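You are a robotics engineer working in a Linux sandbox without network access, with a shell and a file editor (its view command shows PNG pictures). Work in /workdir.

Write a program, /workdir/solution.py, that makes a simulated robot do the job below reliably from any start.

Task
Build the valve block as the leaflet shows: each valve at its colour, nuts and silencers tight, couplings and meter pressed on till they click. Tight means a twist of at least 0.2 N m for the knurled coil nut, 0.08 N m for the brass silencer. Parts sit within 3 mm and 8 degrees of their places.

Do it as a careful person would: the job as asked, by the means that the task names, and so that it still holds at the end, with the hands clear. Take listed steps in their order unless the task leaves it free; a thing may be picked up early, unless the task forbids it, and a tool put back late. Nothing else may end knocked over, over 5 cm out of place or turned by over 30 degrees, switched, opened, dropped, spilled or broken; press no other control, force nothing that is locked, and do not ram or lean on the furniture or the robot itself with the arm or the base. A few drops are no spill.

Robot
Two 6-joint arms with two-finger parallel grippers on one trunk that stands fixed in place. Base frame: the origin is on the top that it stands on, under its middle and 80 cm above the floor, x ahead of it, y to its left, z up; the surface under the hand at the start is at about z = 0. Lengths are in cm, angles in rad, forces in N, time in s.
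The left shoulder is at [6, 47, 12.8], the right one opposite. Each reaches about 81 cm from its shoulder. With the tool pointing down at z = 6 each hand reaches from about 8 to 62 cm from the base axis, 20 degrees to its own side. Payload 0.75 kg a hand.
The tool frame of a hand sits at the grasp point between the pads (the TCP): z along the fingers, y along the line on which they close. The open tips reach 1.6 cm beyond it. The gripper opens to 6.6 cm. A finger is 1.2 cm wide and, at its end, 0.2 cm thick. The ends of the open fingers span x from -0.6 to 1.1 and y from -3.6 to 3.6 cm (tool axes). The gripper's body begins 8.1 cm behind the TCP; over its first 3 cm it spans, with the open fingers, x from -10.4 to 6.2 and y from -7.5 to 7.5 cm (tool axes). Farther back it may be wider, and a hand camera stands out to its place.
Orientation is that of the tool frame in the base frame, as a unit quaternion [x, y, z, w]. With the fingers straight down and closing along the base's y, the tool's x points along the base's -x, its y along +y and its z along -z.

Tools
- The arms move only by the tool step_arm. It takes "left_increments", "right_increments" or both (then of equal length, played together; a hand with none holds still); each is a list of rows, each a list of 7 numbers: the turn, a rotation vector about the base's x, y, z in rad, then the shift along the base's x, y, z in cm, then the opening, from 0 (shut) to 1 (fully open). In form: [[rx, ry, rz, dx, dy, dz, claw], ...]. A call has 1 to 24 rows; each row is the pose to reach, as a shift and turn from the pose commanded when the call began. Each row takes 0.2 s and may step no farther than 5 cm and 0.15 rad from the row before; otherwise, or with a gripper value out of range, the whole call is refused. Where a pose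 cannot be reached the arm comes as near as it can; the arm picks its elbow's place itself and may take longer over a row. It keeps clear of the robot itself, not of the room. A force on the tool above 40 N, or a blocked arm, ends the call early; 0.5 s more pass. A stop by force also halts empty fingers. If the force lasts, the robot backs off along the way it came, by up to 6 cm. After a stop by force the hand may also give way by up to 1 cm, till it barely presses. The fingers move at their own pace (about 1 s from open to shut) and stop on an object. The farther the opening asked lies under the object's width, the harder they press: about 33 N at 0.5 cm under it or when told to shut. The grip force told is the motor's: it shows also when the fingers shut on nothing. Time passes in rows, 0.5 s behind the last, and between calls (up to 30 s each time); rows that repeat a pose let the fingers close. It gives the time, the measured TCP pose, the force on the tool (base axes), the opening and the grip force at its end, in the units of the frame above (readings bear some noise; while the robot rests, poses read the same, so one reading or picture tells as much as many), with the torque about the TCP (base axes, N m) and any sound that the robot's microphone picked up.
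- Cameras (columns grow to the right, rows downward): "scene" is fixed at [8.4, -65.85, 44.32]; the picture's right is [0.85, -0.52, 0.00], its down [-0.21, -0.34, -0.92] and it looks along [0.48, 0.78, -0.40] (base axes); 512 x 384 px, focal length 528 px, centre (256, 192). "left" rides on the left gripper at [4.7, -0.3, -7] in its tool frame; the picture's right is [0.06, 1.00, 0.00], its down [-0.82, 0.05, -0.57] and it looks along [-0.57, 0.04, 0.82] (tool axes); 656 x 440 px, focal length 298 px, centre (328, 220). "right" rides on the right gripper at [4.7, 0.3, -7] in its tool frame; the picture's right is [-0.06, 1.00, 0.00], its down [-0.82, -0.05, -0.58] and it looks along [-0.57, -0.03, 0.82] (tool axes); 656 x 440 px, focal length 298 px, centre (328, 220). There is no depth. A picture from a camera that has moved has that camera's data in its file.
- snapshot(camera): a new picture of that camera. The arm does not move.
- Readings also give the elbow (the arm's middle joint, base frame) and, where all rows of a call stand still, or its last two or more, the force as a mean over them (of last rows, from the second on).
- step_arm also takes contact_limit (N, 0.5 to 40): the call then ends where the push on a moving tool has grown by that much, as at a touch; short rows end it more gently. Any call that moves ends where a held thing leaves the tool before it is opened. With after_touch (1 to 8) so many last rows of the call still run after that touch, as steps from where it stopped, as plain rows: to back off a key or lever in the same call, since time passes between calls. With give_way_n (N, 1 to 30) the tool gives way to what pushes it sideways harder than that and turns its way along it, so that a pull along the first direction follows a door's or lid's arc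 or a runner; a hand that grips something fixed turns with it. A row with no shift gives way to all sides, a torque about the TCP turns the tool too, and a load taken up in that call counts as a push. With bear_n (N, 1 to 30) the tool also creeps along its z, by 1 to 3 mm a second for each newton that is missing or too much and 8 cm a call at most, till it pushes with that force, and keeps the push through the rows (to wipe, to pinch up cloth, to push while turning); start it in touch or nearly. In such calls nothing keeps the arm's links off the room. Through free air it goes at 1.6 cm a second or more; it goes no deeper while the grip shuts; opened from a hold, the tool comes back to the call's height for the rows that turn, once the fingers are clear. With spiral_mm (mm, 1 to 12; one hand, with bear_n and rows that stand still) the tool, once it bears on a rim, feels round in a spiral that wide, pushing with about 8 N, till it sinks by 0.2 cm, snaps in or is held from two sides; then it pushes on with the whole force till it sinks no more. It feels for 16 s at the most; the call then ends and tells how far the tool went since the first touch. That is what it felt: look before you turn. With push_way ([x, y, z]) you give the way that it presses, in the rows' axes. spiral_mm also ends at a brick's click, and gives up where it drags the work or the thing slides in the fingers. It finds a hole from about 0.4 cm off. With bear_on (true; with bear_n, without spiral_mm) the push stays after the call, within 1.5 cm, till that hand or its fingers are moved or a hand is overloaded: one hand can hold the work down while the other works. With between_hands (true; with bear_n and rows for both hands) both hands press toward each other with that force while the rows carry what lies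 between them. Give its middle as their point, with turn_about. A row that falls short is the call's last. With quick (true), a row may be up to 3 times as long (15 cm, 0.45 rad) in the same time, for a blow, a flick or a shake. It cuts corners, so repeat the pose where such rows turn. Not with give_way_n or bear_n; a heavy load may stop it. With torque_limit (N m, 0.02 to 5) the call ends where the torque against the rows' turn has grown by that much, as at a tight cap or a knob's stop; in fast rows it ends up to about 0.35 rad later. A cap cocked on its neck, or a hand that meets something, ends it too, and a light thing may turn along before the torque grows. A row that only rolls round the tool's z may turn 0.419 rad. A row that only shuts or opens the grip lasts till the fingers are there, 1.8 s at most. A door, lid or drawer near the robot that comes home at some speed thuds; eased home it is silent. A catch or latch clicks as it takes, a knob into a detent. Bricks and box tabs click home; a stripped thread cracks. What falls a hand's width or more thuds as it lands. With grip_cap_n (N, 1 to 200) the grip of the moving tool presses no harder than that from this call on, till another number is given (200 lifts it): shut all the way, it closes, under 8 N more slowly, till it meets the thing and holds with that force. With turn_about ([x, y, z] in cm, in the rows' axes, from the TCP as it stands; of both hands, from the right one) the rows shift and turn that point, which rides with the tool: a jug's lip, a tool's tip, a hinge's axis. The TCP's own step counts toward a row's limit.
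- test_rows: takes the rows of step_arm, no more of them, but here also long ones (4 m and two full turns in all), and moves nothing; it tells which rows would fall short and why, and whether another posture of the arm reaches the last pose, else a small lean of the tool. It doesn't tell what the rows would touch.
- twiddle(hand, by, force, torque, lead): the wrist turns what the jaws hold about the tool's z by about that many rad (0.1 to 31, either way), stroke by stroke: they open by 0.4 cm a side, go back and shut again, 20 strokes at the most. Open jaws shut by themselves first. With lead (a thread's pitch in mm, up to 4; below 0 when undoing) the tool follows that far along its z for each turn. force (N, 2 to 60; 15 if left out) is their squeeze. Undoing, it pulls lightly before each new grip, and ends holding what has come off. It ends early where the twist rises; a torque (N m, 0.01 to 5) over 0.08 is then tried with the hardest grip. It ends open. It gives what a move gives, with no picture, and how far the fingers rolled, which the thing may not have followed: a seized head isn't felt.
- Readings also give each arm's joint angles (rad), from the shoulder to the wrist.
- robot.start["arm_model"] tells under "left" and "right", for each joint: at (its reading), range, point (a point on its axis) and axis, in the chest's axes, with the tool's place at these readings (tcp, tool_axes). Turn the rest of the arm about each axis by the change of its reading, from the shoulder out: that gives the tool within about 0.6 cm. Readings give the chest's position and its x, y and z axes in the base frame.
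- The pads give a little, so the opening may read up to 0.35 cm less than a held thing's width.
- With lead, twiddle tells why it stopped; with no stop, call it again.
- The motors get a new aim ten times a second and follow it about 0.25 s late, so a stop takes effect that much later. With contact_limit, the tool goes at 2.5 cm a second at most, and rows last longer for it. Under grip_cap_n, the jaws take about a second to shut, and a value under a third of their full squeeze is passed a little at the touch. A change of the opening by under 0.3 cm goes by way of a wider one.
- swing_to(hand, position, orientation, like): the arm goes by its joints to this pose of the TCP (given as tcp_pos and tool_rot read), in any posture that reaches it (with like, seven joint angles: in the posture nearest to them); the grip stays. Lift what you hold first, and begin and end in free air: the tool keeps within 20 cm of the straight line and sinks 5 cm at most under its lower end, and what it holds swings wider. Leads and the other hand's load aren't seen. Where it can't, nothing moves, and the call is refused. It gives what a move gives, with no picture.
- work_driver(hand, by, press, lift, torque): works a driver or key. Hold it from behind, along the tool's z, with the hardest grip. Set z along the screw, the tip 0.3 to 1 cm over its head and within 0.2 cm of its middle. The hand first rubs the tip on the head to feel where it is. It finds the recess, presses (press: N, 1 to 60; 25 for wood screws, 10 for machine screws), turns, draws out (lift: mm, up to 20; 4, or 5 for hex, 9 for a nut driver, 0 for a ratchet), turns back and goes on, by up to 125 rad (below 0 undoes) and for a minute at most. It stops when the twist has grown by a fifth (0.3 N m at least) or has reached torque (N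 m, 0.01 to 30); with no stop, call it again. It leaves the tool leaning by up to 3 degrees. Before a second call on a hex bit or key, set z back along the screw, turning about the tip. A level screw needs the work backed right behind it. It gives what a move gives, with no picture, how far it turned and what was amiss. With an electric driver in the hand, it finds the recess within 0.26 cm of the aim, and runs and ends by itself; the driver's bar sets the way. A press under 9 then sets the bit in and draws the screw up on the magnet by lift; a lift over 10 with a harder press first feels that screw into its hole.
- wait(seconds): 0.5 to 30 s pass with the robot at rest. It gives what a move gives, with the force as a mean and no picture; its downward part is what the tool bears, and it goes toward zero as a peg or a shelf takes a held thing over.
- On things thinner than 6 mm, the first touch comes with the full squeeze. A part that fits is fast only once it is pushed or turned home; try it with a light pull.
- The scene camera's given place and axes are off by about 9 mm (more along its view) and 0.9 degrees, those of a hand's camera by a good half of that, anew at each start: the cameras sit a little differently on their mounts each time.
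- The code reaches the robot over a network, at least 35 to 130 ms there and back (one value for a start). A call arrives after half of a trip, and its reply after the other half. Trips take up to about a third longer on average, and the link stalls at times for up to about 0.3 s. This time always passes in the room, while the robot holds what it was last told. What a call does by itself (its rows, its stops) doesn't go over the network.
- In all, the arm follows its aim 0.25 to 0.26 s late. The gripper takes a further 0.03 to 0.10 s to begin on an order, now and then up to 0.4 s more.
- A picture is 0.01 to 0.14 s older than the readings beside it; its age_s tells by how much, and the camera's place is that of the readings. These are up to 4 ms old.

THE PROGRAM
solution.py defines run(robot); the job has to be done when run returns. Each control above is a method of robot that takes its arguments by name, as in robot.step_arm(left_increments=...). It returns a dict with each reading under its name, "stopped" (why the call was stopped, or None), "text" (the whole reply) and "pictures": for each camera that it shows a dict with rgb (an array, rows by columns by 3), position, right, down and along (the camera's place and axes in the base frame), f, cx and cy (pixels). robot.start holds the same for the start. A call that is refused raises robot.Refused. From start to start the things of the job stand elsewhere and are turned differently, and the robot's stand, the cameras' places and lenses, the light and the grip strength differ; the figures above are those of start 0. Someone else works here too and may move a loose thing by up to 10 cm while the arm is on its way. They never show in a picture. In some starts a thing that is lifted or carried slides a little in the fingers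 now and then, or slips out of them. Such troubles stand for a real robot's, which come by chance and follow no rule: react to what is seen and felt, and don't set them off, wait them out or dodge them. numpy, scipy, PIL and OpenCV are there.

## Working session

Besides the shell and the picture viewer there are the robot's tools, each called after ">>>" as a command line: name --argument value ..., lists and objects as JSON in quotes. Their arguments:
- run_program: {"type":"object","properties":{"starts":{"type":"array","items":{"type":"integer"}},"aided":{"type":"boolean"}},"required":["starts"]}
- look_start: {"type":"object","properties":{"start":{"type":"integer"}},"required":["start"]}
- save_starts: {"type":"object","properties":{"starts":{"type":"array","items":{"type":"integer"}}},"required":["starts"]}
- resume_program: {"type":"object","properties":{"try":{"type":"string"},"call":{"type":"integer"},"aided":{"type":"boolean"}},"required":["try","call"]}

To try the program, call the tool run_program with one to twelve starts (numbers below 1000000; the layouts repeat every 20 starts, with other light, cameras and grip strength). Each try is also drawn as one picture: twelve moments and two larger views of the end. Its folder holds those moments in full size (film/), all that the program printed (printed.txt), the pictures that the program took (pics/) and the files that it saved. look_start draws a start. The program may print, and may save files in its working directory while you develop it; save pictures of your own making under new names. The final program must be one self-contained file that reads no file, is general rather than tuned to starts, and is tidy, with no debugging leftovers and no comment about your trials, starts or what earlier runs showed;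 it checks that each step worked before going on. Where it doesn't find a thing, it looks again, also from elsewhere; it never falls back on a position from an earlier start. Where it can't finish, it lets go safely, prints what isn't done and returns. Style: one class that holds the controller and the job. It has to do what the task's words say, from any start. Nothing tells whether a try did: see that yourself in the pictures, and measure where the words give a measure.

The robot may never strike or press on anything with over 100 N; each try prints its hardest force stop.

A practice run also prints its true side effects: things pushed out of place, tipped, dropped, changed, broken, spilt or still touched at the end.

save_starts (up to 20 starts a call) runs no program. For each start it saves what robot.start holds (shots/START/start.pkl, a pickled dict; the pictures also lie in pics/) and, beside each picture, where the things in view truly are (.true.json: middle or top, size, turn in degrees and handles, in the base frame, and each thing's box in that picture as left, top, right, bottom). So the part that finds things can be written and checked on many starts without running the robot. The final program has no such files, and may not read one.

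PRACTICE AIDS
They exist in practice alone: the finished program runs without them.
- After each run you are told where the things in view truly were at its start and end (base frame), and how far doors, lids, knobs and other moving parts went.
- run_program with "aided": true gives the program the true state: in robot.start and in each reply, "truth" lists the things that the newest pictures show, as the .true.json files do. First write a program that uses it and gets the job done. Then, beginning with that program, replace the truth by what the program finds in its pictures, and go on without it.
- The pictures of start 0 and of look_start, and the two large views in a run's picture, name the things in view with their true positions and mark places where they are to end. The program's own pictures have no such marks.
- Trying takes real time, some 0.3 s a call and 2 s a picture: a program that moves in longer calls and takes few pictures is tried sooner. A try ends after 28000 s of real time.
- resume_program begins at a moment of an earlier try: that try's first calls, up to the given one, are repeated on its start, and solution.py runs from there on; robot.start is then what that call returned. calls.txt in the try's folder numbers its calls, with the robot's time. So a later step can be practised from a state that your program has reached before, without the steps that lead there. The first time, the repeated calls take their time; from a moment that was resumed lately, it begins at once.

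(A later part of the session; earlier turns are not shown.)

```bash
cd /workdir; cat src/f_job.py
```

```text
# ---------------------------------------------------------------- the controller and the job

PLAY = np.array([0.3, 1.5, 0.5, 0.4, 0.45, 0.4]) * DEG   # command that a joint's friction takes up when it turns back
STIFFNESS = 22   # the newtons with which a hand presses for each cm that it is kept from its command
BLOCKED = 15   # the push from below that friction alone doesn't explain
CLEAR = 8.8   # the height at which the hand and its load pass over everything
STANDOFF = 5.5   # how far the hand stays back for a close look at a part
STROKE = 2.85   # how far the wrist rolls to either side to turn a threaded part
IDLE_TORQUE = 0.035   # the share of the wrist's own friction in its torque reading

# Where the hands look at the bench from: x, y to the hand's own side, and the pitch in degrees.
SURVEYS = [[(20, 28, 0), (31, 32, 0), (41, 30, 12), (38, 12, 15), (29, 10, 0), (19, 9, 0)],
           [(14, 20, -12), (24, 44, 0), (36, 42, 10), (34, 22, 0), (33, 4, 22), (24, 3, 0), (15, 8, -10)]]
# How the hands look at the manifold to calibrate: yaw, pitch and roll in degrees, and the distance.
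CALIBRATION = [(0, 0, 0, 24), (0, 28, 0, 23), (0, 10, -25, 26), (-55, 0, 0, 23), (-100, 28, 0, 28),
               (-25, 15, 0, 27), (20, 15, -10, 25), (-75, 15, 0, 26)]


class Setback(Exception):
    """A step didn't work out, so the part has to be looked for again."""


class ValveBlockJob:
    """Calibrates both arms on the manifold, then fetches, fits and checks one part after the other."""

    def __init__(self, robot):
        self.robot = robot
        self.reply = robot.start
        self.base = np.eye(4)   # the robot's base in the manifold's frame
        self.bench = np.eye(4)   # the mat and what is round it, in the robot's base frame
        self.scene = manifold()   # with the parts that are on it
        self.seats = list(SEATS)   # those that are still to be filled
        self.loose = []   # the parts on the bench, in the robot's base frame
        self.ruled_out = []   # the places on the bench that have proved to be no part or no free spot
        self.failed_grips = []   # the tool's poses in which picking up didn't work, in the robot's base frame
        self.at_seat = False   # whether the present part may have got onto its peg
        self.clicked = False
        self.hands = [self.new_hand("left", 1), self.new_hand("right", -1)]

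    def new_hand(self, name, side):
        start = self.robot.start
        arm = arm_of(start, name)
        tool = self.read_pose(name)
        angles = inverse(arm, tool, arm.home)
        mount = inv(tool) @ self.camera_pose(start["pictures"][name])
        return SimpleNamespace(name=name, side=side, arm=arm, angles=angles, aim=angles, slack=np.zeros(6),
                               opening=FULL_OPENING, mount=mount, camera=mount, white=np.ones(3), errors=np.zeros(12),
                               sightings=[], held=None, parked=False)

    def note(self, *things):
        pass

    # ------------------------------------------------------------ readings

    def read_pose(self, name):
        return pose(Rotation.from_quat(self.reply[name + "_tool_rot"]).as_matrix(), self.reply[name + "_tcp_pos"])

    @staticmethod
    def camera_pose(picture):
        axes = np.transpose([picture["right"], picture["down"], picture["along"]])
        return pose(Rotation.from_matrix(axes).as_matrix(), picture["position"])

    def width(self, hand):
        return self.reply[hand.name + "_grip_width"]

    def twisting(self, hand):
        """The torque that a hand puts on what it screws down."""
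        return self.reply[hand.name + "_moment"][2] - IDLE_TORQUE

    def push(self, hand):
        """The force against the hand from below."""
        return self.reply[hand.name + "_ft_force"][2]

    def listen(self, reply):
        self.clicked |= "snap" in str(reply.get("heard"))

    def note_pose(self, hand, tool, near):
        angles = inverse(hand.arm, tool, near)
        angles = near if angles is None else angles
        hand.slack = (hand.slack - (angles - hand.angles)).clip(-PLAY / 2, PLAY / 2)
        hand.angles = angles

    def tool(self, hand, angles=None):
        """Where the hand truly is, in the manifold's frame."""
        angles = hand.angles if angles is None else angles
        return self.base @ forward(hand.arm, angles + hand.errors[:6])[0] @ pose(hand.errors[6:9], hand.errors[9:])

    def angles_for(self, hand, tool):
        """The readings at which the hand has this pose, or None if it can't take it."""
        angles = posture(hand.arm, leaned(hand.arm, inv(self.base) @ tool @ inv(pose(hand.errors[6:9], hand.errors[9:]))))
        if angles is None:
            return None
        angles = wrapped(angles - hand.errors[:6])
        return angles if np.all(np.abs(angles - hand.arm.limits.mean(1)) < np.ptp(hand.arm.limits, 1) / 2 - 0.06) else None

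    # ------------------------------------------------------------ moving

    def step(self, hand, rows, **options):
        """Plays twists of the commanded pose; tells whether all of them ran."""
        rows = [[*map(float, row), hand.opening / FULL_OPENING] for row in rows]
        self.reply = self.robot.step_arm(**{hand.name + "_increments": rows}, **options)
        self.note_pose(hand, self.read_pose(hand.name), np.array(self.reply[hand.name + "_joint angles"])[JOINTS])
        self.listen(self.reply)
        ran = not self.reply["stopped"] and "out of reach" not in self.reply["text"]
        if not ran:
            hand.aim, hand.slack = hand.angles, np.zeros(6)
        if hand.held and ("left the tool" in str(self.reply["stopped"]) or self.width(hand) < hand.held.width - 0.8):
            hand.held, self.loose = None, []
            raise Setback("it slipped out of the fingers")
        return ran

    def play(self, hand, aims, **options):
        """Commands these joint angles row by row; tells whether all rows ran."""
        for first in range(0, len(aims), 24):
            part = aims[first:first + 24]
            start = forward(hand.arm, hand.aim)[0]
            hand.slack, hand.aim = hand.slack + part[-1] - hand.aim, part[-1]
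            if not self.step(hand, [twist(start, forward(hand.arm, aim)[0]) for aim in part], **options):
                return False
        return True

    def rows_to(self, hand, start, end, pace):
        """Eases from one set of joint angles to another, by at most pace cm a row."""
        span = twist(forward(hand.arm, start)[0], forward(hand.arm, end)[0])
        turn = max(norm(span[:3]), np.abs(end - start).max())
        count = int(np.ceil(max(norm(span[3:]) / pace, turn / min(0.125, 0.05 * pace), 0.3) * 1.1 + 0.6))
        while True:
            shares = np.cumsum(np.minimum(np.minimum(np.arange(1, count + 1), np.arange(count, 0, -1)), 2.5))
            aims = [start + (end - start) * share / shares[-1] for share in shares]
            frames = [forward(hand.arm, aim)[0] for aim in [start] + aims]
            steps = np.array([twist(a, b) for a, b in zip(frames, frames[1:])])
            if norm(steps[:, :3], axis=1).max() < 0.14 and norm(steps[:, 3:], axis=1).max() < 4.7:
                return aims
            count += 1

    def move(self, hand, *goals, pace=4.0, **options):
        """Moves through joint readings; a joint that turns back first takes up its play."""
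        aims, lead, slack = [], hand.aim - hand.angles, hand.slack
        for start, goal in zip([hand.angles, *goals], goals):
            needed = np.where(np.abs(goal - start) > 0.04 * DEG, np.sign(goal - start) * 0.45 * PLAY, slack)
            lead, slack = lead + needed - slack, needed
            aims += self.rows_to(hand, start + lead, goal + lead, pace)
        return self.play(hand, aims, **options)

    @staticmethod
    def shouldered(hand, angles, height):
        """These angles, with the hand lifted by the shoulder alone, which doesn't make it sway."""
        return angles + np.eye(6)[1] * height / forward(hand.arm, angles)[1][5, 1]

    def ease_off(self, hand):
        """Lifts the command till the hand no longer presses down."""
        self.play(hand, [self.shouldered(hand, hand.aim, max(0, self.push(hand)) / STIFFNESS)])

    def reading_for(self, hand, tool):
        angles = self.angles_for(hand, tool)
        if angles is None:
            raise Setback("the hand can't take the pose")
        return angles

    def settle(self, hand, tool, across=0.15, along=0.15, tries=4):
        """Corrects the hand's pose till it is near enough; tells whether it got there."""
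        goal = self.reading_for(hand, tool)
        for left in range(tries, -1, -1):
            error = twist(self.tool(hand), self.tool(hand, goal))
            if self.push(hand) > BLOCKED:
                self.ease_off(hand)
                return False
            if norm(error[3:5]) < across and abs(error[5]) < along and norm(error[:3]) < 1.2 * DEG:
                return True
            change = goal - hand.angles
            nearer = hand.angles + np.where(np.abs(change) > 0.1 * DEG, 0.8 * change, 0)
            if not left or not self.move(hand, nearer, nearer):
                return False

    def drawn_in(self, hand, tool):
        """The nearest pose toward the shoulder that the hand takes with ease."""
        for _ in range(60):
            wrist = self.base[:3, :3] @ wrist_offset(hand.arm, inv(self.base) @ tool)
            if norm(wrist) < EASY_REACH:
                break
            tool = at(*-0.3 * wrist[:2] / norm(wrist[:2])) @ tool
        return tool

    @staticmethod
    def lowest(hand, tool):
        points = gripper(FULL_OPENING).points
        if hand.held:
            points = np.vstack([points, apply(hand.held.pose, hand.held.kind.corners)])
        return apply(tool, points)[:, 2].min()

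    def overhead(self, hand, tool):
        return self.drawn_in(hand, raised(tool, max(0, CLEAR - self.lowest(hand, tool))))

    def lift(self, hand, height):
        """Takes the hand straight up."""
        tool, steps = self.tool(hand), np.linspace(0, height, int(height / 2.5) + 2)[1:]
        goals = [self.angles_for(hand, raised(tool, step)) for step in steps if step > 1.2]
        self.move(hand, self.shouldered(hand, hand.angles, 1.0), *(goal for goal in goals if goal is not None), pace=2)

    def travel(self, hand, tool):
        """Goes up, across and down to a pose, with the other hand out of the way."""
        for other in self.hands:
            if other is not hand and not other.parked:
                self.park(other)
        hand.parked = False
        self.cross_to(hand, tool)

    def above(self, hand, angles):
        """The readings that put the hand clear of everything, over where it is at the given ones."""
        tool = self.tool(hand, angles)
        straight = self.angles_for(hand, self.overhead(hand, tool))
        return self.shouldered(hand, angles, max(0, CLEAR - self.lowest(hand, tool))) if straight is None else straight

    def cross_to(self, hand, tool):
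        span, goals = twist(self.tool(hand), tool), [self.reading_for(hand, tool)]
        if norm(span[3:5]) > 2 or norm(span[:3]) > 20 * DEG:
            up, over = self.above(hand, hand.angles), self.above(hand, goals[0])
            halfway = (up + over) / 2
            sag = CLEAR - self.lowest(hand, self.tool(hand, halfway))
            goals = [up, *([self.shouldered(hand, halfway, sag + 0.5)] if sag > 0.5 else []), over, *goals]
        distinct = [goal for goal, after in zip(goals, goals[1:]) if min(norm(goal - after), norm(goal - hand.angles)) > 0.01]
        if not self.move(hand, *distinct, goals[-1]):
            raise Setback("the arm was stopped on its way")

    def park(self, hand):
        self.cross_to(hand, self.base @ pointing((22, 38 * hand.side, 25)))
        hand.parked = True

    def set_fingers(self, hand, opening, rows=1):
        hand.opening = min(opening, FULL_OPENING)
        self.step(hand, np.zeros((rows, 6)))

    def bear(self, hand, force, rows=np.zeros((8, 6)), **options):
        """Pushes the hand along its fingers with a force."""
        self.step(hand, rows, bear_n=force, **options)
        hand.aim, hand.slack = hand.angles, np.zeros(6)

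    @staticmethod
    def rolled(hand):
        """How far the last joint is told to roll, clockwise as seen from behind the hand."""
        return -hand.side * hand.aim[5]

    def roll(self, hand, by, pace, still=0, **options):
        """Rolls the last joint alone, by pace rad a row; tells whether it got there."""
        shares = [*np.linspace(0, 1, int(abs(by) / pace) + 2)[1:], *[1] * still]
        return self.play(hand, [hand.aim - np.eye(6)[5] * hand.side * by * share for share in shares], **options)

    # ------------------------------------------------------------ seeing

    def look(self, hand):
        """A picture of the hand's camera, taken at rest."""
        for _ in range(4):
            before = forward(hand.arm, hand.angles)[0]
            reply = self.robot.snapshot(camera=hand.name)
            self.listen(reply)
            picture = reply["pictures"][hand.name]
            tool = self.camera_pose(picture) @ inv(hand.mount)
            self.note_pose(hand, tool, hand.angles)
            if norm(tool[:3, 3] - before[:3, 3]) < 0.13:
                break
        view = SimpleNamespace(image=cv2.GaussianBlur(picture["rgb"].astype(np.float32), (0, 0), 0.7),
                               focal=picture["f"], centre=np.array([picture["cx"], picture["cy"]]) - 0.5,
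                               hand=hand, angles=hand.angles, width=self.width(hand), greys=np.zeros((0, 3)))
        self.frame_view(view)
        return view

    def frame_view(self, view):
        view.tool = self.tool(view.hand, view.angles)
        view.camera = view.tool @ view.hand.camera
        view.hidden = silhouette(view, fingers(view.width), inv(view.hand.camera), 4)

    def calibrate_camera(self, hand, views):
        """Finds the camera's true place on the hand from the fingers, which alone stay sharp in a mean of views."""
        mean = SimpleNamespace(**{**vars(views[0]), "image": np.mean([view.image for view in views], 0)})
        fits = [fit([(mean, inv(hand.mount), None)], fingers(mean.width), np.eye(4), [0.5 * DEG] * 3 + [0.4] * 3,
                    (30, 15, 8, 4, 2), at(x, 0, z)) for x in (-0.6, 0, 0.6) for z in (-0.8, 0, 0.8)]
        hand.camera = inv(max(fits, key=lambda found: found.score).pose) @ hand.mount

    def calibrate_arms(self):
        """Fits the base's place and each arm's errors to all sightings of the manifold."""
        spread = np.r_[0.15 * DEG, 0.15 * DEG, 1, 30, 30, 30, np.tile([2 * DEG] * 6 + [0.3 * DEG] * 3 + [0.06] * 3, 2)]
        noise = np.array([0.25 * DEG] * 3 + [0.08] * 3)
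        for tolerance in (100, 30, 8, 4, 4):
            level = np.r_[np.cross(UP, self.base[:3, 2])[:2], np.zeros(4)]
            information = np.diag(spread ** -2.0)
            pull = -information @ np.r_[level, self.hands[0].errors, self.hands[1].errors]
            for index, hand in enumerate(self.hands):
                for angles, seen in hand.sightings:
                    tool = self.tool(hand, angles)
                    slope = np.zeros((6, 30))
                    slope[:, :6] = np.eye(6)
                    slope[3:, :3] = np.cross(np.eye(3), tool[:3, 3]).T
                    joints = np.kron(np.eye(2), self.base[:3, :3]) @ forward(hand.arm, angles + hand.errors[:6])[1]
                    slope[:, 6 + 12 * index:18 + 12 * index] = np.c_[joints, np.kron(np.eye(2), tool[:3, :3])]
                    slope, miss = slope / noise[:, None], twist(tool, seen) / noise
                    trust = 1 / (1 + (norm(miss) / tolerance) ** 2)
                    information += trust * slope.T @ slope
                    pull += trust * slope.T @ miss
            change = np.linalg.solve(information, pull)
            self.base = pose(change[:3], change[3:6]) @ self.base
            for hand, errors in zip(self.hands, change[6:].reshape(2, 12)):
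                hand.errors = hand.errors + errors

    def sight_manifold(self, view, search=False):
        """Corrects a view's pose by the manifold in it; tells whether that could be seen."""
        block = track_manifold(view, self.scene) if view.hand.sightings else None
        if block is None and search:
            block = find_manifold(view, inv(self.base) @ view.camera, self.scene)
            if block is not None:
                if not any(hand.sightings for hand in self.hands):
                    self.base = inv(at(*block[:3, 3], yaw_of(block)))
                    self.frame_view(view)
                block = self.base @ block
        if block is None:
            return False
        view.tool, view.camera = inv(block) @ view.tool, inv(block) @ view.camera
        return True

    def follow_manifold(self, view, search=False):
        """Shifts the job's frame to where a view shows the manifold, which stands loose on the mat."""
        expected = view.tool
        if not self.sight_manifold(view, search):
            return False
        turn = twist(expected, view.tool)[2]
        self.base = at(*view.tool[:3, 3], turn) @ at(*-expected[:3, 3]) @ self.base
        return True

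    def survey(self, hand, stations):
        views = []
        for x, y, pitch in stations:
            self.travel(hand, self.drawn_in(hand, self.base @ pointing((x, y * hand.side, 23), 0, pitch * DEG)))
            views.append(self.look(hand))
        return views

    def view_of(self, hand, point, yaw, pitch, roll, distance):
        """A picture with a point in its middle; the angles are in degrees and mirrored for the right hand."""
        tool = pointing((0, 0, 0), yaw * hand.side * DEG, pitch * DEG, roll * hand.side * DEG)
        tool = at(*point - apply(tool, np.array([4.7, 0, -7]) + np.array([-0.2, 0, 0.98]) * distance)) @ tool
        self.travel(hand, self.overhead(hand, raised(tool, max(0, 13.5 - tool[2, 3]))))
        return self.look(hand)

    def add_sighting(self, view):
        self.frame_view(view)
        if self.sight_manifold(view, search=True):
            view.hand.sightings.append((view.angles, view.tool))
            self.calibrate_arms()
            view.greys = colours_at(view, [(x, y, 0) for x in (-5.5, -3.5, -1.5, 2.4) for y in (-9, -3, 3, 9)])

    def calibrate(self):
        """Finds the manifold, and by it the errors of the arms and cameras. Gives the views that it took."""
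        views = []
        for stations in SURVEYS:
            for hand in self.hands:
                fresh = self.survey(hand, stations)
                views += fresh
                self.calibrate_camera(hand, [view for view in views if view.hand is hand])
                for view in fresh[::-1]:
                    self.add_sighting(view)
            if any(hand.sightings for hand in self.hands):
                break
        else:
            raise Setback("the manifold isn't in sight")
        for hand in self.hands[::-1]:
            enough = len(hand.sightings) + 5
            for stance in CALIBRATION:
                if len(hand.sightings) < enough:
                    views.append(self.view_of(hand, (-2, 0, 0), *stance))
                    self.add_sighting(views[-1])
            if len(hand.sightings) < 3:
                raise Setback(f"the {hand.name} camera doesn't show the manifold")
            greys = np.vstack([view.greys for view in views if view.hand is hand])
            greys = greys[greys.max(1) < 235]
            hand.white = np.median(greys / greys.mean(1, keepdims=True), 0)
        self.bench = inv(self.base)
        return views
```

```bash
cd /workdir; cat src/g_stock.py
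```

```text
    # ------------------------------------------------------------ the loose parts

    def levels_at(self, point):
        """The heights on which a part at this place may rest."""
        levels, on_bench = [], apply(inv(self.base @ self.bench), point)
        for surface in (BLOCK, RACK, MAT, BOARD, TABLE):
            distance = outside(surface, point if surface is BLOCK else on_bench)
            if distance < 1:
                levels.append(surface[4])
            if distance < -1.9:
                return levels

    def middle_of(self, part):
        return apply(self.base @ part.place, part.kind.middle)

    def is_taken(self, point, parts):
        return any(norm((self.middle_of(part) - point)[:2]) < 0.5 + part.kind.width / 2 for part in parts)

    def sight_part(self, view, kind, near, radius, others=(), thorough=True):
        """The best fit of a kind within a radius of a place, or None."""
        fits = [identify(view, kind, spot, self.levels_at(spot), thorough)
                for spot in spots([view], kind, self.scene, near, [2 * radius + 6] * 2)
                if norm((spot - near)[:2]) < radius and not self.is_taken(spot, others)]
        return max(fits, key=lambda found: found.merit, default=None)

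    def part_from(self, kind, found):
        """A loose part from its fit. One that is nearly upright is taken to stand, unless it may lean on an edge."""
        frame = found.pose
        if kind is COIL or kind is GASKET:
            frame = max(frame, frame @ pose((np.pi, 0, 0), 2 * kind.middle), key=lambda either: either[2, 2])
        middle = apply(frame, kind.middle)
        on_edge = len(self.levels_at(middle)) > 1
        stands = tilt_of(frame) < (6 if on_edge else 19) * DEG
        if stands:
            frame = at(*middle[:2], found.level, 0 if kind is METER else yaw_of(frame))
        return SimpleNamespace(kind=kind, place=inv(self.base) @ frame, level=found.level, stands=stands, merit=found.merit)

    def clear_views(self, views, spot):
        """The views that show a spot whole, the nearest first."""
        bodies = [shape.planes for shape in self.scene if shape.planes is not None]
        views = [view for view in views if len(in_sight(view, spot + ring(1.7, 0, corners=8))) == 8
                 and not any(behind(planes, view.camera[:3, 3], spot[None])[0] for planes in bodies)]
        return sorted(views, key=lambda view: norm(view.camera[:3, 3] - spot) ** 2 / (view.camera[2, 3] - spot[2]))

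    def missing(self, kind):
        return sum(seat.kind is kind for seat in self.seats) - sum(part.kind is kind for part in self.loose)

    def take_stock(self, views):
        """Lists the loose parts that the views show."""
        for view in views:
            self.frame_view(view)
        self.loose = []
        kinds = {seat.kind.name: seat.kind for seat in self.seats}.values()
        area = apply(self.base, (35, 0, 0)), (58, 112)
        candidates = [(kind, spot, self.clear_views(views, spot)) for kind in kinds
                      for spot in spots(views, kind, self.scene, *area)
                      if outside(BOARD, apply(inv(self.base @ self.bench), spot)) < 5 or abs(spot[1]) < 40
                      if not self.is_taken(spot, [other for other in self.ruled_out if other.kind is kind])]
        for rank, thorough, least in ((0, False, 0.6), (0, True, 0.52), (1, True, 0.52), (2, True, 0.35)):
            fits = [(kind, self.sight_part(view, kind, spot, 1.8, thorough=thorough)) for kind, spot, clear in candidates
                    if self.missing(kind) and not self.is_taken(spot, self.loose)
                    for view in (clear[rank:rank + 1] if least > 0.5 else clear[:rank + 1])]
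            parts = [self.part_from(kind, found) for kind, found in fits if found and found.merit > least]
            for part in sorted(parts, key=lambda part: -part.merit):
                if self.missing(part.kind) and not self.is_taken(self.middle_of(part), self.loose):
                    self.loose.append(part)

    def search(self, kind):
        """Looks over the bench, and then from other places, till no part of a kind is missing."""
        views = []
        for stations in SURVEYS:
            for hand in sorted(self.hands, key=lambda hand: hand.parked):
                hand.opening = FULL_OPENING
                views += self.survey(hand, stations)
            for view in views[::-1]:
                self.frame_view(view)
                if self.follow_manifold(view, search=True):
                    break
            self.take_stock(views)
            if not self.missing(kind):
                return

    def choose(self, seat):
        """The loose part that is handiest for a seat."""
        if self.missing(seat.kind):
            self.search(seat.kind)
        shoulders = [apply(self.base, hand.arm.points[1]) for hand in self.hands_for(seat)]
        parts = [part for part in self.loose if part.kind is seat.kind]
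        if not parts:
            raise Setback("it isn't in sight")
        return min(parts, key=lambda part: (part.level != BLOCK[4], norm(shoulders - self.middle_of(part), axis=1).min()))

    def look_again(self, hand, part):
        """Fixes a part's pose from close by, or from above if it has been moved."""
        others = [other for other in self.loose if other is not part]
        middle = self.middle_of(part)
        found = self.sight_part(self.look(hand), part.kind, middle, 2.8, others)
        for yaw in (0, -60):
            if not found or found.merit < 0.34:
                hand.opening = FULL_OPENING
                found = self.sight_part(self.view_of(hand, middle, yaw, 10, 0, 26), part.kind, middle, 13, others)
        if not found or found.merit < 0.34:
            self.ruled_out.append(part)
            self.loose = others
            raise Setback("it is no longer where it was seen")
        vars(part).update(vars(self.part_from(part.kind, found)))

    # ------------------------------------------------------------ planning

    def obstacles(self, near, without=None):
        """The manifold and the loose parts round a place, as one solid."""
        model = self.scene + [shape for part in self.loose if part is not without
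                              for shape in placed(part.kind.model, self.base @ part.place)]
        return solid([shape for shape in model if shape is model[0] or norm((shape.points.mean(0) - near)[:2]) < 17])

    def ground(self, margin=0.0):
        """The mat, the board and the table as one solid, widened by a margin."""
        surfaces = np.array([MAT, BOARD, TABLE]) + np.array([-1, 1, -1, 1, 0]) * margin
        return solid(placed([box(*surface, -9) for surface in surfaces], self.base @ self.bench))

    def strain(self, hand, tool):
        """A cost that grows toward the end of the arm's reach and with an unusual yaw of the hand."""
        distance = stretch(hand.arm, inv(self.base) @ tool)
        yaw = np.arctan2(-tool[0, 1], tool[1, 1])
        return 0.15 * max(0, distance - 55) + 0.25 * abs(wrapped(yaw + 0.3 * hand.side)) if distance < REACH else np.inf

    @staticmethod
    def crowding(room):
        """A cost for the room that is left beside the hand."""
        return 4 * max(0, 0.9 - room) ** 2 if room > -0.1 else np.inf

    @staticmethod
    def grip_on(kind, spin=0.0, pitch=0.0):
        """The tool's pose in the axes of a part that it holds. A threaded part is held on the wrist's axis."""
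        ahead = 0.08 if kind.torque else 0.3
        return pointing(UP * (kind.tips + TIPS - PADS), spin, pitch) @ at(-ahead, 0, -PADS)

    def hands_for(self, seat):
        """The hands that reach a seat."""
        tool = inv(self.base) @ at(*seat.place[:2], seat.peg + 0.6) @ self.grip_on(seat.kind)
        hands = sorted(self.hands, key=lambda hand: stretch(hand.arm, tool))
        return hands[:1] + [hand for hand in hands[1:] if stretch(hand.arm, tool) < max(EASY_REACH, stretch(hands[0].arm, tool) + 0.3)]

    def plan_seating(self, hand, seat, grip):
        """The cost of putting a part on its seat with this grip, and the part's pose there."""
        around = solid([shape for shape in self.scene if norm((shape.points.mean(0) - seat.place)[:2]) > 2])
        spin = np.arctan2(-grip[0, 1], grip[1, 1])
        best = np.inf, None
        for yaw in [0] if seat.kind.keyed else np.array([0, 30, -30, 60, -60, 90, -90]) * DEG - spin:
            goal = at(*seat.place, yaw)
            tool, hover = goal @ grip, at(*seat.place[:2], seat.peg + 0.4, yaw) @ grip
            cost = 0.5 * abs(wrapped(yaw + spin))
            if cost < best[0] and self.angles_for(hand, hover) is not None and self.angles_for(hand, tool) is not None:
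                cost += self.crowding(gap(gripper(seat.kind.width + 1), raised(tool, 0.9 - min(0.9, seat.kind.tips)), around) + 0.3)
                best = min(best, (cost, goal), key=lambda option: option[0])
        return best

    def plan_grip(self, part, seat):
        """The best hand and grip for a loose part, and whether that grip takes it straight to its seat."""
        kind, frame, able = part.kind, self.base @ part.place, self.hands_for(seat)
        level_spin = 0 if part.stands else np.arctan2(frame[2, 1], frame[2, 0])
        spins = np.arange(0, 360, 15) * DEG + level_spin if kind.round else np.arange(4) * np.pi / 2
        options = []
        for spin, pitch in product(spins, np.arange(-150, 151, 10)):
            grip = self.grip_on(kind, spin, pitch * DEG)
            tool, lengthwise = frame @ grip, not kind.round and abs(np.sin(spin)) > 0.5
            if tool[2, 2] > -np.cos(48 * DEG) or abs(tool[2, 1]) > np.sin(26 * DEG):
                continue
            for hand in self.hands:
                direct = part.stands and pitch == 0 and not lengthwise and any(hand is other for other in able)
                cost = self.strain(hand, tool @ at(z=-STANDOFF)) + self.strain(hand, tool) + 2 * abs(tool[2, 1])
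                cost += (0 if direct else 3) + 0.04 * abs(pitch) + 0.6 * (pitch < 0) + 3 * lengthwise
                if not hand.parked and norm(self.tool(hand)[:3, 3] - tool[:3, 3]) < 10:
                    cost += min(0.6, norm(twist(self.tool(hand), tool)[:3]))
                for miss in (twist(self.base @ other, tool) for other in self.failed_grips):
                    cost += 1.5 * (norm(miss[3:]) < 2 and norm(miss[:3]) < 28 * DEG)
                options.append(SimpleNamespace(cost=cost, hand=hand, grip=grip, direct=direct,
                                               width=kind.width + 1.1 * lengthwise))
        around, ground, ledges = self.obstacles(frame[:3, 3], part), self.ground(), self.ground(0.7)
        best, seatings = SimpleNamespace(cost=np.inf), {}
        for plan in sorted(options, key=lambda option: option.cost):
            if plan.cost >= best.cost:
                break
            plan.opening = min(plan.width + 2, FULL_OPENING)
            shape = gripper(plan.opening)
            too_deep = max(0, 0.05 - gap(shape, frame @ plan.grip, ground))
            plan.grip = plan.grip @ at(z=-too_deep)
            tool = frame @ plan.grip
            if too_deep > 0.45 or gap(shape, tool, ground) < -0.05:
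                continue
            plan.room = gap(shape, tool, around)
            plan.cost += self.crowding(plan.room) + 2 * too_deep
            plan.cost += 2 * (-0.05 - gap(shape, tool, ledges)).clip(0)
            if plan.cost >= best.cost or any(self.angles_for(plan.hand, tool @ at(z=-back)) is None for back in (0, STANDOFF)):
                continue
            if plan.direct:
                key = (plan.hand.name, kind.keyed and plan.grip.tobytes())
                if key not in seatings:
                    seatings[key] = self.plan_seating(plan.hand, seat, plan.grip)[0]
                plan.direct = seatings[key] < np.inf
                plan.cost += min(seatings[key], 3)
            if plan.cost < best.cost:
                best = plan
        if best.cost == np.inf:
            raise Setback("no hand can get at it")
        return best

    def free_spots(self, kind, margin):
        """Places on the mat, or else on the table, where a part can be put down, each with a cost."""
        x, y = np.mgrid[-19:14:0.5, -28:28.1:1.5].reshape(2, -1)
        on_bench = np.c_[x, y, np.where(x < BOARD[0], TABLE[4], MAT[4])]
        points = apply(self.base @ self.bench, on_bench)
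        edge = np.where(x < BOARD[0], outside(BOARD, on_bench) - 2.5, -outside(MAT, on_bench))
        block = np.minimum(outside(BLOCK, points), outside(RACK, on_bench)) - kind.width / 2
        others = np.min([np.full(len(x), 9.0)] + [norm((points - self.middle_of(part))[:, :2], axis=1) - part.kind.width / 2
                                                  for part in self.loose + self.ruled_out], 0) - kind.width / 2
        costs = 2 * (x < BOARD[0]) + 0.7 * sum((want + margin - room).clip(0) for want, room in ((2, edge), (1.2, block), (3, others)))
        usable = (edge > 1.3) & (block > 0.8) & (others > 1.2) & (apply(inv(self.base), points)[:, 0] > 14)
        return points[usable], costs[usable]

    def plan_rest(self, hand, seat):
        """The pose in which to put the held part down: upright if that can be, and in reach for its seat."""
        kind, held, taker = hand.held.kind, hand.held.pose, self.hands_for(seat)[0]
        lean = np.arctan2(-held[0, 2], -held[2, 2])
        pitches = {np.clip(lean, low * DEG, high * DEG) for low, high in ((-36, 53), (-30, 47), (-20, 35), (-8, 20))}
        stances = [(pitch, 2 * abs(lean - pitch) / kind.steady) for pitch in pitches if abs(lean - pitch) <= kind.steady]
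        stances += [(pitch, 12) for pitch in lean + np.array([-1, 1]) * np.pi / 2 if -38 * DEG < pitch < 54 * DEG]
        points, costs = self.free_spots(kind, 0 if abs(lean) < 45 * DEG else 1.2)
        for other, height in ((taker, 9), (hand, 7)):
            reaches = norm(apply(inv(self.base), points) + UP * (height - WRIST[2]) - other.arm.points[1], axis=1)
            costs = costs + 0.08 * (reaches - 50).clip(0) + 1.5 * (reaches - EASY_REACH).clip(0)
        spread = [index for rank, index in enumerate(np.argsort(costs)[:240]) if rank < 6 or rank % 8 == 0]
        options = []
        for (pitch, effort), yaw in product(stances, np.arange(-180, 180, 15) * DEG):
            turn = pointing((0, 0, 0), yaw, pitch) @ held
            turn = at(*-turn[:2, 3], -foot_of(kind, turn)) @ turn
            for index in spread:
                frame = at(*points[index]) @ turn
                cost = costs[index] + effort + self.strain(hand, raised(frame @ inv(held), 4))
                options.append((cost + 2 * kind.keyed * abs(yaw_of(frame)), frame))
        ground, shape, best = self.ground(), gripper(round(hand.held.width + 1.6, 1)), (np.inf, None)
        for cost, frame in sorted(options, key=lambda option: option[0]):
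            if cost >= best[0]:
                break
            drop = foot_of(kind, frame) - self.lowest(hand, frame @ inv(held))
            tool = raised(frame @ inv(held), min(drop, 0.7))
            if gap(shape, tool, ground) > -0.2 and all(self.angles_for(hand, raised(tool, up)) is not None for up in (0, 4)):
                around = self.obstacles(frame[:3, 3])
                cost += self.crowding(min(gap(shape, tool, around), gap(kind.solid, frame, around) + 0.2))
                best = min(best, (cost, frame), key=lambda option: option[0])
        if best[1] is None:
            raise Setback("there is no free spot for it")
        return best[1]
```

```bash
cd /workdir; cat src/h_work.py
```

```text
    # ------------------------------------------------------------ taking and putting down

    def close_in(self, hand, kind, frame, level, grip, width):
        """Centres the open fingers on a part by eye, shuts them and checks the hold."""
        tool = frame @ grip
        for _ in range(5 if kind.torque else 3):
            self.settle(hand, tool)
            view = self.look(hand)
            for starts in (np.zeros((1, 3)), np.vstack([np.zeros(3), ring(0.6, 0, corners=6)])):
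                found = max((fit_resting(view, kind, at(*start) @ frame @ at(yaw=spin * DEG), level, (14, 8, 4, 3, 2), model)
                             for start, spin, model in product(starts, kind.spins, kind.close_ups)), key=lambda found: found.score)
                if found.score > 0.55:
                    break
            self.note("close", found.score, found.pose)
            if found.score < 0.33:
                raise Setback("it isn't between the fingers")
            middle = apply(found.pose, kind.middle)
            turn = 0 if kind.round else twist(frame, found.pose)[2]
            shift = at(*middle, turn) @ at(*-apply(frame, kind.middle))
            frame, tool = shift @ frame, shift @ tool
            miss = twist(np.eye(4), inv(view.tool) @ tool)
            if np.all(np.abs(miss[2:]) < [5 * DEG, 0.15 if kind.torque else 0.3, 0.35, 0.25]):
                break
        if np.any(np.abs(miss[3:]) > [0.25 if kind.torque else 0.6, 0.9, 0.5]):
            raise Setback("the fingers don't get round it")
        self.set_fingers(hand, 0)
        if not -0.5 < self.width(hand) - width < 0.3:
            self.set_fingers(hand, width + 2)
            raise Setback("the fingers didn't get hold of it")
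        spin = twist(np.eye(4), inv(frame) @ found.pose)[2] if len(kind.spins) > 1 else 0
        return SimpleNamespace(kind=kind, pose=at(miss[3], 0, miss[5]) @ inv(grip) @ at(yaw=spin), width=self.width(hand))

    def pick(self, seat):
        """Picks up a part for a seat. Gives the hand, and whether the part can go straight there."""
        self.base[2, 3] = inv(self.bench)[2, 3]
        part = self.choose(seat)
        for looks in range(4):
            plan = self.plan_grip(part, seat)
            hand, frame = plan.hand, self.base @ part.place
            standoff = frame @ plan.grip @ at(z=-STANDOFF)
            way = twist(self.tool(hand), standoff)
            hand.opening = plan.opening
            if looks and norm(way[3:]) < 2.5 and norm(way[:3]) < 20 * DEG:
                break
            self.travel(hand, standoff)
            if looks < 3:
                self.look_again(hand, part)
        tool = frame @ plan.grip
        self.move(hand, self.reading_for(hand, tool @ at(z=-2.6)), pace=1.5)
        self.settle(hand, tool @ at(z=-2.6), 0.25, 0.5, 2)
        self.failed_grips.append(inv(self.base) @ tool)
        if not self.move(hand, self.reading_for(hand, tool), pace=1, **{"contact_limit": 22} if plan.room < 0.5 else {}):
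            raise Setback("something is in the fingers' way")
        hand.held = self.close_in(hand, part.kind, frame, part.level, plan.grip, plan.width)
        self.loose = [other for other in self.loose if other is not part]
        self.failed_grips.pop()
        self.lift(hand, 4.5)
        return hand, plan.direct

    def check_hold(self, hand, view, pushed):
        """Sees whether the held part has slid across the pads or along the fingers, or a push has turned it."""
        kind, held, fixed = hand.held.kind, hand.held.pose, 0.002
        spin = 0.02 if not kind.round or len(kind.spins) > 1 else fixed / 4
        sight, axes = [(view, inv(hand.camera), view.hidden)], pose(held[:3, :3].T, kind.middle)

        def rated(doubt, turn, across, along, start):
            found = max((fit(sight, model, held, [fixed / 4, turn, spin, across, 0.1, along], (14, 8, 4, 3, 2), start @ held, axes)
                         for model in kind.close_ups), key=lambda found: found.score)
            needless = turn > fixed and abs(twist(held, found.pose)[1]) < 5 * DEG
            return found.score - doubt - needless, found.pose

        fits = [rated(0, fixed / 4, 0.3, fixed, np.eye(4))]
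        fits += [rated(0.03, fixed / 4, fixed, 0.3, at(z=slid)) for slid in (0, 0.45)]
        fits += [rated(0.1 if pushed else 0.2, 0.1, 0.3, 0.3, pose((0, lean * DEG, 0), UP * (PADS + 0.2)) @ at(z=-PADS))
                 for lean in ((0, -14, 14, -28, 28) if pushed else (0, -14, 14))]
        score, found = max(fits, key=lambda option: option[0])
        if score > 0.3:
            hand.held.pose = found

    def watch(self, hand, search=False, pushed=False):
        """Measures the held part and the manifold in one picture; gives that, and whether it showed the manifold."""
        view = self.look(hand)
        self.check_hold(hand, view, pushed)
        view.hidden = view.hidden | silhouette(view, hand.held.kind.model, inv(hand.camera) @ hand.held.pose, 4)
        return view, self.follow_manifold(view, search)

    def release(self, hand, height=STANDOFF):
        hand.held = None
        self.set_fingers(hand, self.width(hand) + 1.5, rows=3)
        self.lift(hand, height)

    def put_down(self, hand, seat):
        """Puts the held part on a free spot, for the other hand or for a better grip."""
        kind = hand.held.kind
        for _ in range(4):
            frame = self.plan_rest(hand, seat)
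            level = foot_of(kind, frame)
            tool = frame @ inv(hand.held.pose)
            lookout = self.drawn_in(hand, raised(tool @ at(-2), 7))
            self.travel(hand, raised(tool, 4) if self.angles_for(hand, lookout) is None else lookout)
            spot = SimpleNamespace(kind=kind, place=inv(self.base) @ frame, level=level, stands=True, merit=1)
            view, _ = self.watch(hand)
            if norm((self.base @ spot.place - frame)[:2, 3]) > 1.5:
                continue
            area = np.vstack([ring(radius, level, *frame[:2, 3]) for radius in np.linspace(0.3, kind.width / 2 + 0.3, 5)])
            pixels = in_sight(view, area[outside(BLOCK, area) > 0.8])
            if len(pixels) < 10 or likeness(view, "bench", pixels[None]).mean() > 0.8:
                break
            self.ruled_out.append(spot)
        else:
            raise Setback("there is no free spot for it")
        tool = frame @ inv(hand.held.pose)
        tool = raised(tool, level + 0.08 - self.lowest(hand, tool))
        self.move(hand, self.reading_for(hand, raised(tool, 3.5)), self.reading_for(hand, raised(tool, 1.3)), pace=2)
        self.settle(hand, raised(tool, 1.3), 0.2, 0.4, 2)
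        self.move(hand, self.reading_for(hand, tool), pace=0.6)
        if self.tool(hand)[2, 3] > tool[2, 3] + 0.2:
            self.settle(hand, tool, 0.5, 0.2, 1)
        spot.stands = tilt_of(frame) < 60 * DEG
        spot.place = inv(self.base) @ (at(*frame[:2, 3], level, yaw_of(frame)) if spot.stands else frame)
        self.loose.append(spot)
        self.at_seat = False
        self.release(hand)

    # ------------------------------------------------------------ fitting

    def held_pose(self, hand):
        return self.tool(hand) @ hand.held.pose

    def refind_manifold(self, hand):
        """Looks for the manifold from farther off, as it has been moved."""
        for stance in ((0, 15, 0, 30), (-50, 15, 0, 32), (0, 25, -20, 36)):
            view = self.view_of(hand, (-2, 0, 0), *stance)
            if self.follow_manifold(view, search=True):
                return
        raise Setback("the manifold isn't in sight")

    def align(self, hand, goal):
        """Brings the held part to a pose over the manifold, by eye."""
        for _ in range(4):
            self.settle(hand, goal @ inv(hand.held.pose), 0.1, 0.25, 3)
            self.watch(hand)
            if self.askew(hand) or norm((self.held_pose(hand) - goal)[:2, 3]) < 0.12:
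                return

    @staticmethod
    def askew(hand):
        """Whether the held part has turned between the pads."""
        return hand.held.pose[2, 2] > -np.cos(7 * DEG)

    def feel_for_peg(self, hand, seat, hover, spiral):
        """Lowers the held part onto its peg, and feels round where it lands on the rim; tells whether it went on."""
        for depth in (0.3, 0.65):
            self.move(hand, self.shouldered(hand, hand.angles, seat.peg - depth - self.held_pose(hand)[2, 3]), pace=0.4)
            if self.push(hand) > 9:
                break
        if seat.kind.torque:
            self.bear(hand, 6)
        groping = spiral and self.held_pose(hand)[2, 3] > seat.peg - 0.3
        if groping:
            self.bear(hand, 6, np.zeros((2, 6)), spiral_mm=spiral)
        self.watch(hand, pushed=True)
        foot = self.held_pose(hand)[:3, 3]
        over = foot[2] < seat.peg - (0.22 if spiral else 0.3) and norm(foot[:2] - seat.place[:2]) < 0.45
        if self.clicked or over and not self.askew(hand):
            if groping and not self.clicked:
                self.settle(hand, raised(hover, foot[2] - hover[2, 3]) @ inv(hand.held.pose), 0.15, 0.3, 2)
            return True
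        self.ease_off(hand)
        caught = not self.move(hand, self.shouldered(hand, hand.angles, 1.2), pace=0.4, contact_limit=11)
        return caught and seat.kind.torque > 0

    def start_on_peg(self, hand, seat):
        """Carries the held part to its peg and feels it on; tells whether that worked."""
        self.clicked, self.at_seat = False, True
        for _ in range(3):
            goal = self.plan_seating(hand, seat, inv(hand.held.pose))[1]
            if goal is None:
                return False
            hover = raised(goal, seat.peg + 0.4 - seat.place[2])
            self.travel(hand, self.overhead(hand, hover @ inv(hand.held.pose)))
            before = self.tool(hand)
            if not self.watch(hand, search=True)[1]:
                self.refind_manifold(hand)
            elif norm((self.tool(hand) - before)[:3, 3]) < 1.5:
                break
        for spiral in (0, 0, 3, 5, 5) if seat.kind.torque or seat.kind.clicks else (4, 6, 6):
            if not self.askew(hand):
                tool = hover @ inv(hand.held.pose)
                self.move(hand, self.reading_for(hand, self.drawn_in(hand, raised(tool, 1.5))), pace=2.5)
                self.move(hand, self.reading_for(hand, raised(tool, 0.2)), pace=1)
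                self.align(hand, hover)
            if self.askew(hand):
                break
            if self.feel_for_peg(hand, seat, hover, spiral):
                return True
            self.lift(hand, max(0.5, seat.peg + 0.6 - self.held_pose(hand)[2, 3]))
        return False

    def slide_home(self, hand, seat):
        """Slides the held part down its stud, and wiggles it over the dowel where it catches."""
        low = max(seat.place[2] + 0.1, DOWEL_TOP - 0.55)
        for stop in [DOWEL_TOP + 0.4] * 2 * (low < DOWEL_TOP) + [low] * 2:
            frame = self.held_pose(hand)
            if frame[2, 3] > stop + 0.25:
                tool = at(*seat.place[:2], 0, 0 if seat.kind.keyed else yaw_of(frame)) @ inv(hand.held.pose)
                heights = np.linspace(frame[2, 3], stop, 2 + int((frame[2, 3] - stop) / 1.8))[1:]
                self.move(hand, *(self.reading_for(hand, raised(tool, height)) for height in heights), pace=0.7,
                          contact_limit=20)
                self.watch(hand, pushed=True)
        for wiggle in (3, 7):
            frame = self.held_pose(hand)
            if frame[2, 3] < low + 0.3:
                break
            turns = wiggle * DEG * np.sin(np.arange(12) * np.pi / 5) * (np.arange(12) < 10)
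            self.bear(hand, 5, np.outer(turns - seat.kind.keyed * yaw_of(frame), np.eye(6)[2]))
            self.watch(hand, pushed=True)
        return True

    def press_home(self, hand, seat):
        """Presses the held part on, ever harder, till it clicks."""
        for force in (10, 13, 16):
            if not self.clicked:
                self.bear(hand, force)
        return self.clicked

    def regrip(self, hand, seat, frame):
        """Takes hold of a part that is on its peg, from above it."""
        kind, tool = seat.kind, self.tool(hand)
        grip = self.grip_on(kind, np.arctan2(-tool[0, 1], tool[1, 1]) - yaw_of(frame) if kind.round else 0)
        grip = raised(grip, max(0, 0.15 - kind.tips))
        height = tool[2, 3] - (frame @ grip)[2, 3]
        if height > 3.2:
            self.move(hand, self.reading_for(hand, raised(frame @ grip, 2.2)), pace=2)
        if height > 1.2:
            self.settle(hand, raised(frame @ grip, 1.8), 0.25, 0.5, 3)
            self.move(hand, self.reading_for(hand, frame @ grip), pace=1)
        hand.held = self.close_in(hand, kind, frame, frame[2, 3], grip, kind.width)

    def follow_peg(self, hand, seat):
        """Shifts the job's frame to where the held part shows its peg to be."""
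        self.base = at(*seat.place[:2] - self.held_pose(hand)[:2, 3]) @ self.base

    def wind_back(self, hand, seat, height):
        """Lets go of a threaded part, rolls the wrist back and takes hold again."""
        self.follow_peg(hand, seat)
        hand.held = None
        self.set_fingers(hand, seat.kind.width + 1.4)
        if seat.place[2] < 1:
            self.lift(hand, 2.5)
        if not self.roll(hand, -STROKE - self.rolled(hand), 0.41, torque_limit=0.25):
            raise Setback("the open fingers catch on something")
        self.regrip(hand, seat, at(*seat.place[:2], height))

    def tighten(self, hand, needed):
        """Turns on in small steps while the torque grows; gives the highest torque that the part has borne."""
        torques = []
        while len(torques) < 9 and self.rolled(hand) < STROKE + 0.12:
            self.roll(hand, 0.04 + 0.25 * needed, 0.05, still=3)
            torques.append(self.twisting(hand))
            if len(torques) > 1 and (np.mean(torques[-2:]) > needed + 0.03 or max(torques[-2:]) < 0.025):
                break
        return max((np.mean(pair) for pair in zip(torques, torques[1:])), default=0)

    def stroke(self, hand, needed):
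        """Turns the held part as far as the wrist rolls; tells whether it got tight on the way."""
        for _ in range(4):
            ran = self.roll(hand, STROKE - self.rolled(hand), 0.245, torque_limit=0.04 + 0.55 * needed)
            if abs(self.width(hand) - hand.held.width) > 0.25:
                raise Setback("the fingers slide off it")
            borne = 0 if ran and self.twisting(hand) < 0.02 + 0.4 * needed else self.tighten(hand, needed)
            if borne > 0.02 + 0.4 * needed or self.rolled(hand) > STROKE - 0.5:
                break
        return borne > needed + 0.01

    def screw_home(self, hand, seat):
        """Screws the held part down stroke by stroke; tells whether it is tight."""
        kind = seat.kind
        height = np.clip(self.held_pose(hand)[2, 3], seat.place[2], seat.peg - 0.44)
        for _ in range(12):
            start = self.rolled(hand)
            if self.stroke(hand, kind.torque):
                self.follow_peg(hand, seat)
                return True
            height = max(seat.place[2], height - kind.pitch * (self.rolled(hand) - start) / (2 * np.pi))
            self.wind_back(hand, seat, height)
        return False

    def inspect(self, hand, seat):
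        """From above a seat, the pose in which a part sits on its peg; None where there is none."""
        kind, view = seat.kind, self.look(hand)
        clear, hidden = view.hidden, silhouette(view, kind.model, inv(view.camera) @ at(*seat.place), 6)
        view.hidden = clear | hidden
        self.follow_manifold(view)
        spin = 0.05 if not kind.round or len(kind.spins) > 1 else 0.0005
        heights = np.arange(seat.place[2], seat.peg - 0.2, 0.5)
        screens = [shape for shape in self.scene[1:] if shape.planes is not None
                   and norm((shape.points.mean(0) - seat.place)[:2]) < 7 and shape.points[:, 2].max() > seat.place[2] + 0.1]
        guesses = [at(*seat.place[:2], height, turn * DEG) for height in heights for turn in kind.spins]
        fits = [fit([(view, inv(view.camera), clear)], model + placed(screens, inv(guess), 0), guess,
                    [0.002, 0.002, spin, 0.006, 0.006, 0.3], (6, 4, 2)) for guess, model in product(guesses, kind.close_ups)]
        found = max(fits, key=lambda found: found.score - 0.01 * found.pose[2, 3])
        self.note("inspect", found.score, found.pose)
        return found.pose if found.score > 0.33 and found.pose[2, 3] > seat.place[2] - 0.45 else None

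    def return_to(self, seat):
        """Takes an empty hand over a seat. Gives the hand and the pose of the part on the peg, if there is one."""
        hand = self.hands_for(seat)[0]
        spins = [0, np.pi / 2, -np.pi / 2] if seat.kind is METER else [0]
        grip = min((self.grip_on(seat.kind, spin) for spin in spins), key=lambda grip: self.plan_seating(hand, seat, grip)[0])
        goal = self.plan_seating(hand, seat, grip)[1]
        if goal is None:
            raise Setback("no hand reaches the seat")
        hand.opening = min(seat.kind.width + 1.4, FULL_OPENING)
        self.travel(hand, self.overhead(hand, goal @ grip))
        if not self.follow_manifold(self.look(hand), search=True):
            self.refind_manifold(hand)
        self.travel(hand, self.overhead(hand, goal @ grip))
        return hand, self.inspect(hand, seat)

    def bring(self, seat):
        """Gets a loose part onto a seat's peg, putting it down on the way as often as need be."""
        for _ in range(7):
            hand, direct = self.pick(seat)
            if direct and self.start_on_peg(hand, seat):
                return hand
            self.put_down(hand, seat)
        raise Setback("it doesn't go on")

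    @staticmethod
    def is_home(seat, frame):
        return frame[2, 3] < seat.place[2] + 0.27 and (seat.kind.round or abs(yaw_of(frame)) < 7 * DEG)

    def fill(self, seat):
        """Fits the part of one seat and checks it; tells whether that was done."""
        kind = seat.kind
        drive_home = self.screw_home if kind.torque else self.press_home if kind.clicks else self.slide_home
        self.at_seat, self.failed_grips, fast, misfits = False, [], False, 0
        for _ in range(10):
            on_peg = False
            try:
                hand, frame = self.return_to(seat) if self.at_seat else (None, None)
                if frame is None:
                    self.loose = [] if self.at_seat else self.loose
                    self.at_seat, fast, misfits = False, False, 0
                    hand = self.bring(seat)
                if not (fast and self.is_home(seat, frame)):
                    on_peg = True
                    if not hand.held:
                        self.regrip(hand, seat, frame)
                    fast = drive_home(hand, seat)
                    if self.is_stuck(hand, seat, fast, misfits):
                        on_peg = False
                        self.lift(hand, seat.peg + 1.5 - seat.place[2])
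                        raise Setback("it is stuck on its peg")
                    self.release(hand)
                    frame = self.inspect(hand, seat)
                if frame is None:
                    raise Setback("it isn't to be seen on its peg")
                if not (fast and self.is_home(seat, frame)):
                    misfits += 1
                    raise Setback("it isn't home")
                self.scene = self.scene + placed(kind.model, at(*seat.place, yaw_of(frame)), 0.5)
                return True
            except (Setback, self.robot.Refused) as trouble:
                print(f"{kind.name}: {trouble}")
                self.let_go(seat, on_peg)
        return False

    def is_stuck(self, hand, seat, fast, misfits):
        """Whether the held part should come off its peg for a fresh start."""
        if seat.kind.torque or seat.kind.clicks and fast:
            return False
        if seat.kind.clicks:
            self.watch(hand, pushed=True)
        high = self.held_pose(hand)[2, 3] > seat.place[2] + (0.2 if seat.kind.clicks else 0.9)
        return high and (misfits > 1 or self.askew(hand))

    def let_go(self, seat, on_peg):
        """Frees the hands after a setback; a part that is being carried is put down first."""
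        for hand in self.hands:
            if hand.held and not on_peg:
                with suppress(Setback, self.robot.Refused):
                    self.put_down(hand, seat)
            if hand.held or self.lowest(hand, self.tool(hand)) < CLEAR - 1:
                with suppress(Setback, self.robot.Refused):
                    self.release(hand)

    def run(self):
        try:
            self.take_stock(self.calibrate())
            while self.seats and self.fill(self.seats[0]):
                print(f"{self.seats.pop(0).kind.name} fitted")
        except (Setback, self.robot.Refused) as trouble:
            print(trouble)
        for hand in self.hands:
            with suppress(Setback, self.robot.Refused):
                if not hand.parked:
                    self.park(hand)
        print("Not done: " + ", ".join(seat.kind.name for seat in self.seats) if self.seats else "The valve block is built.")


def run(robot):
    ValveBlockJob(robot).run()
```

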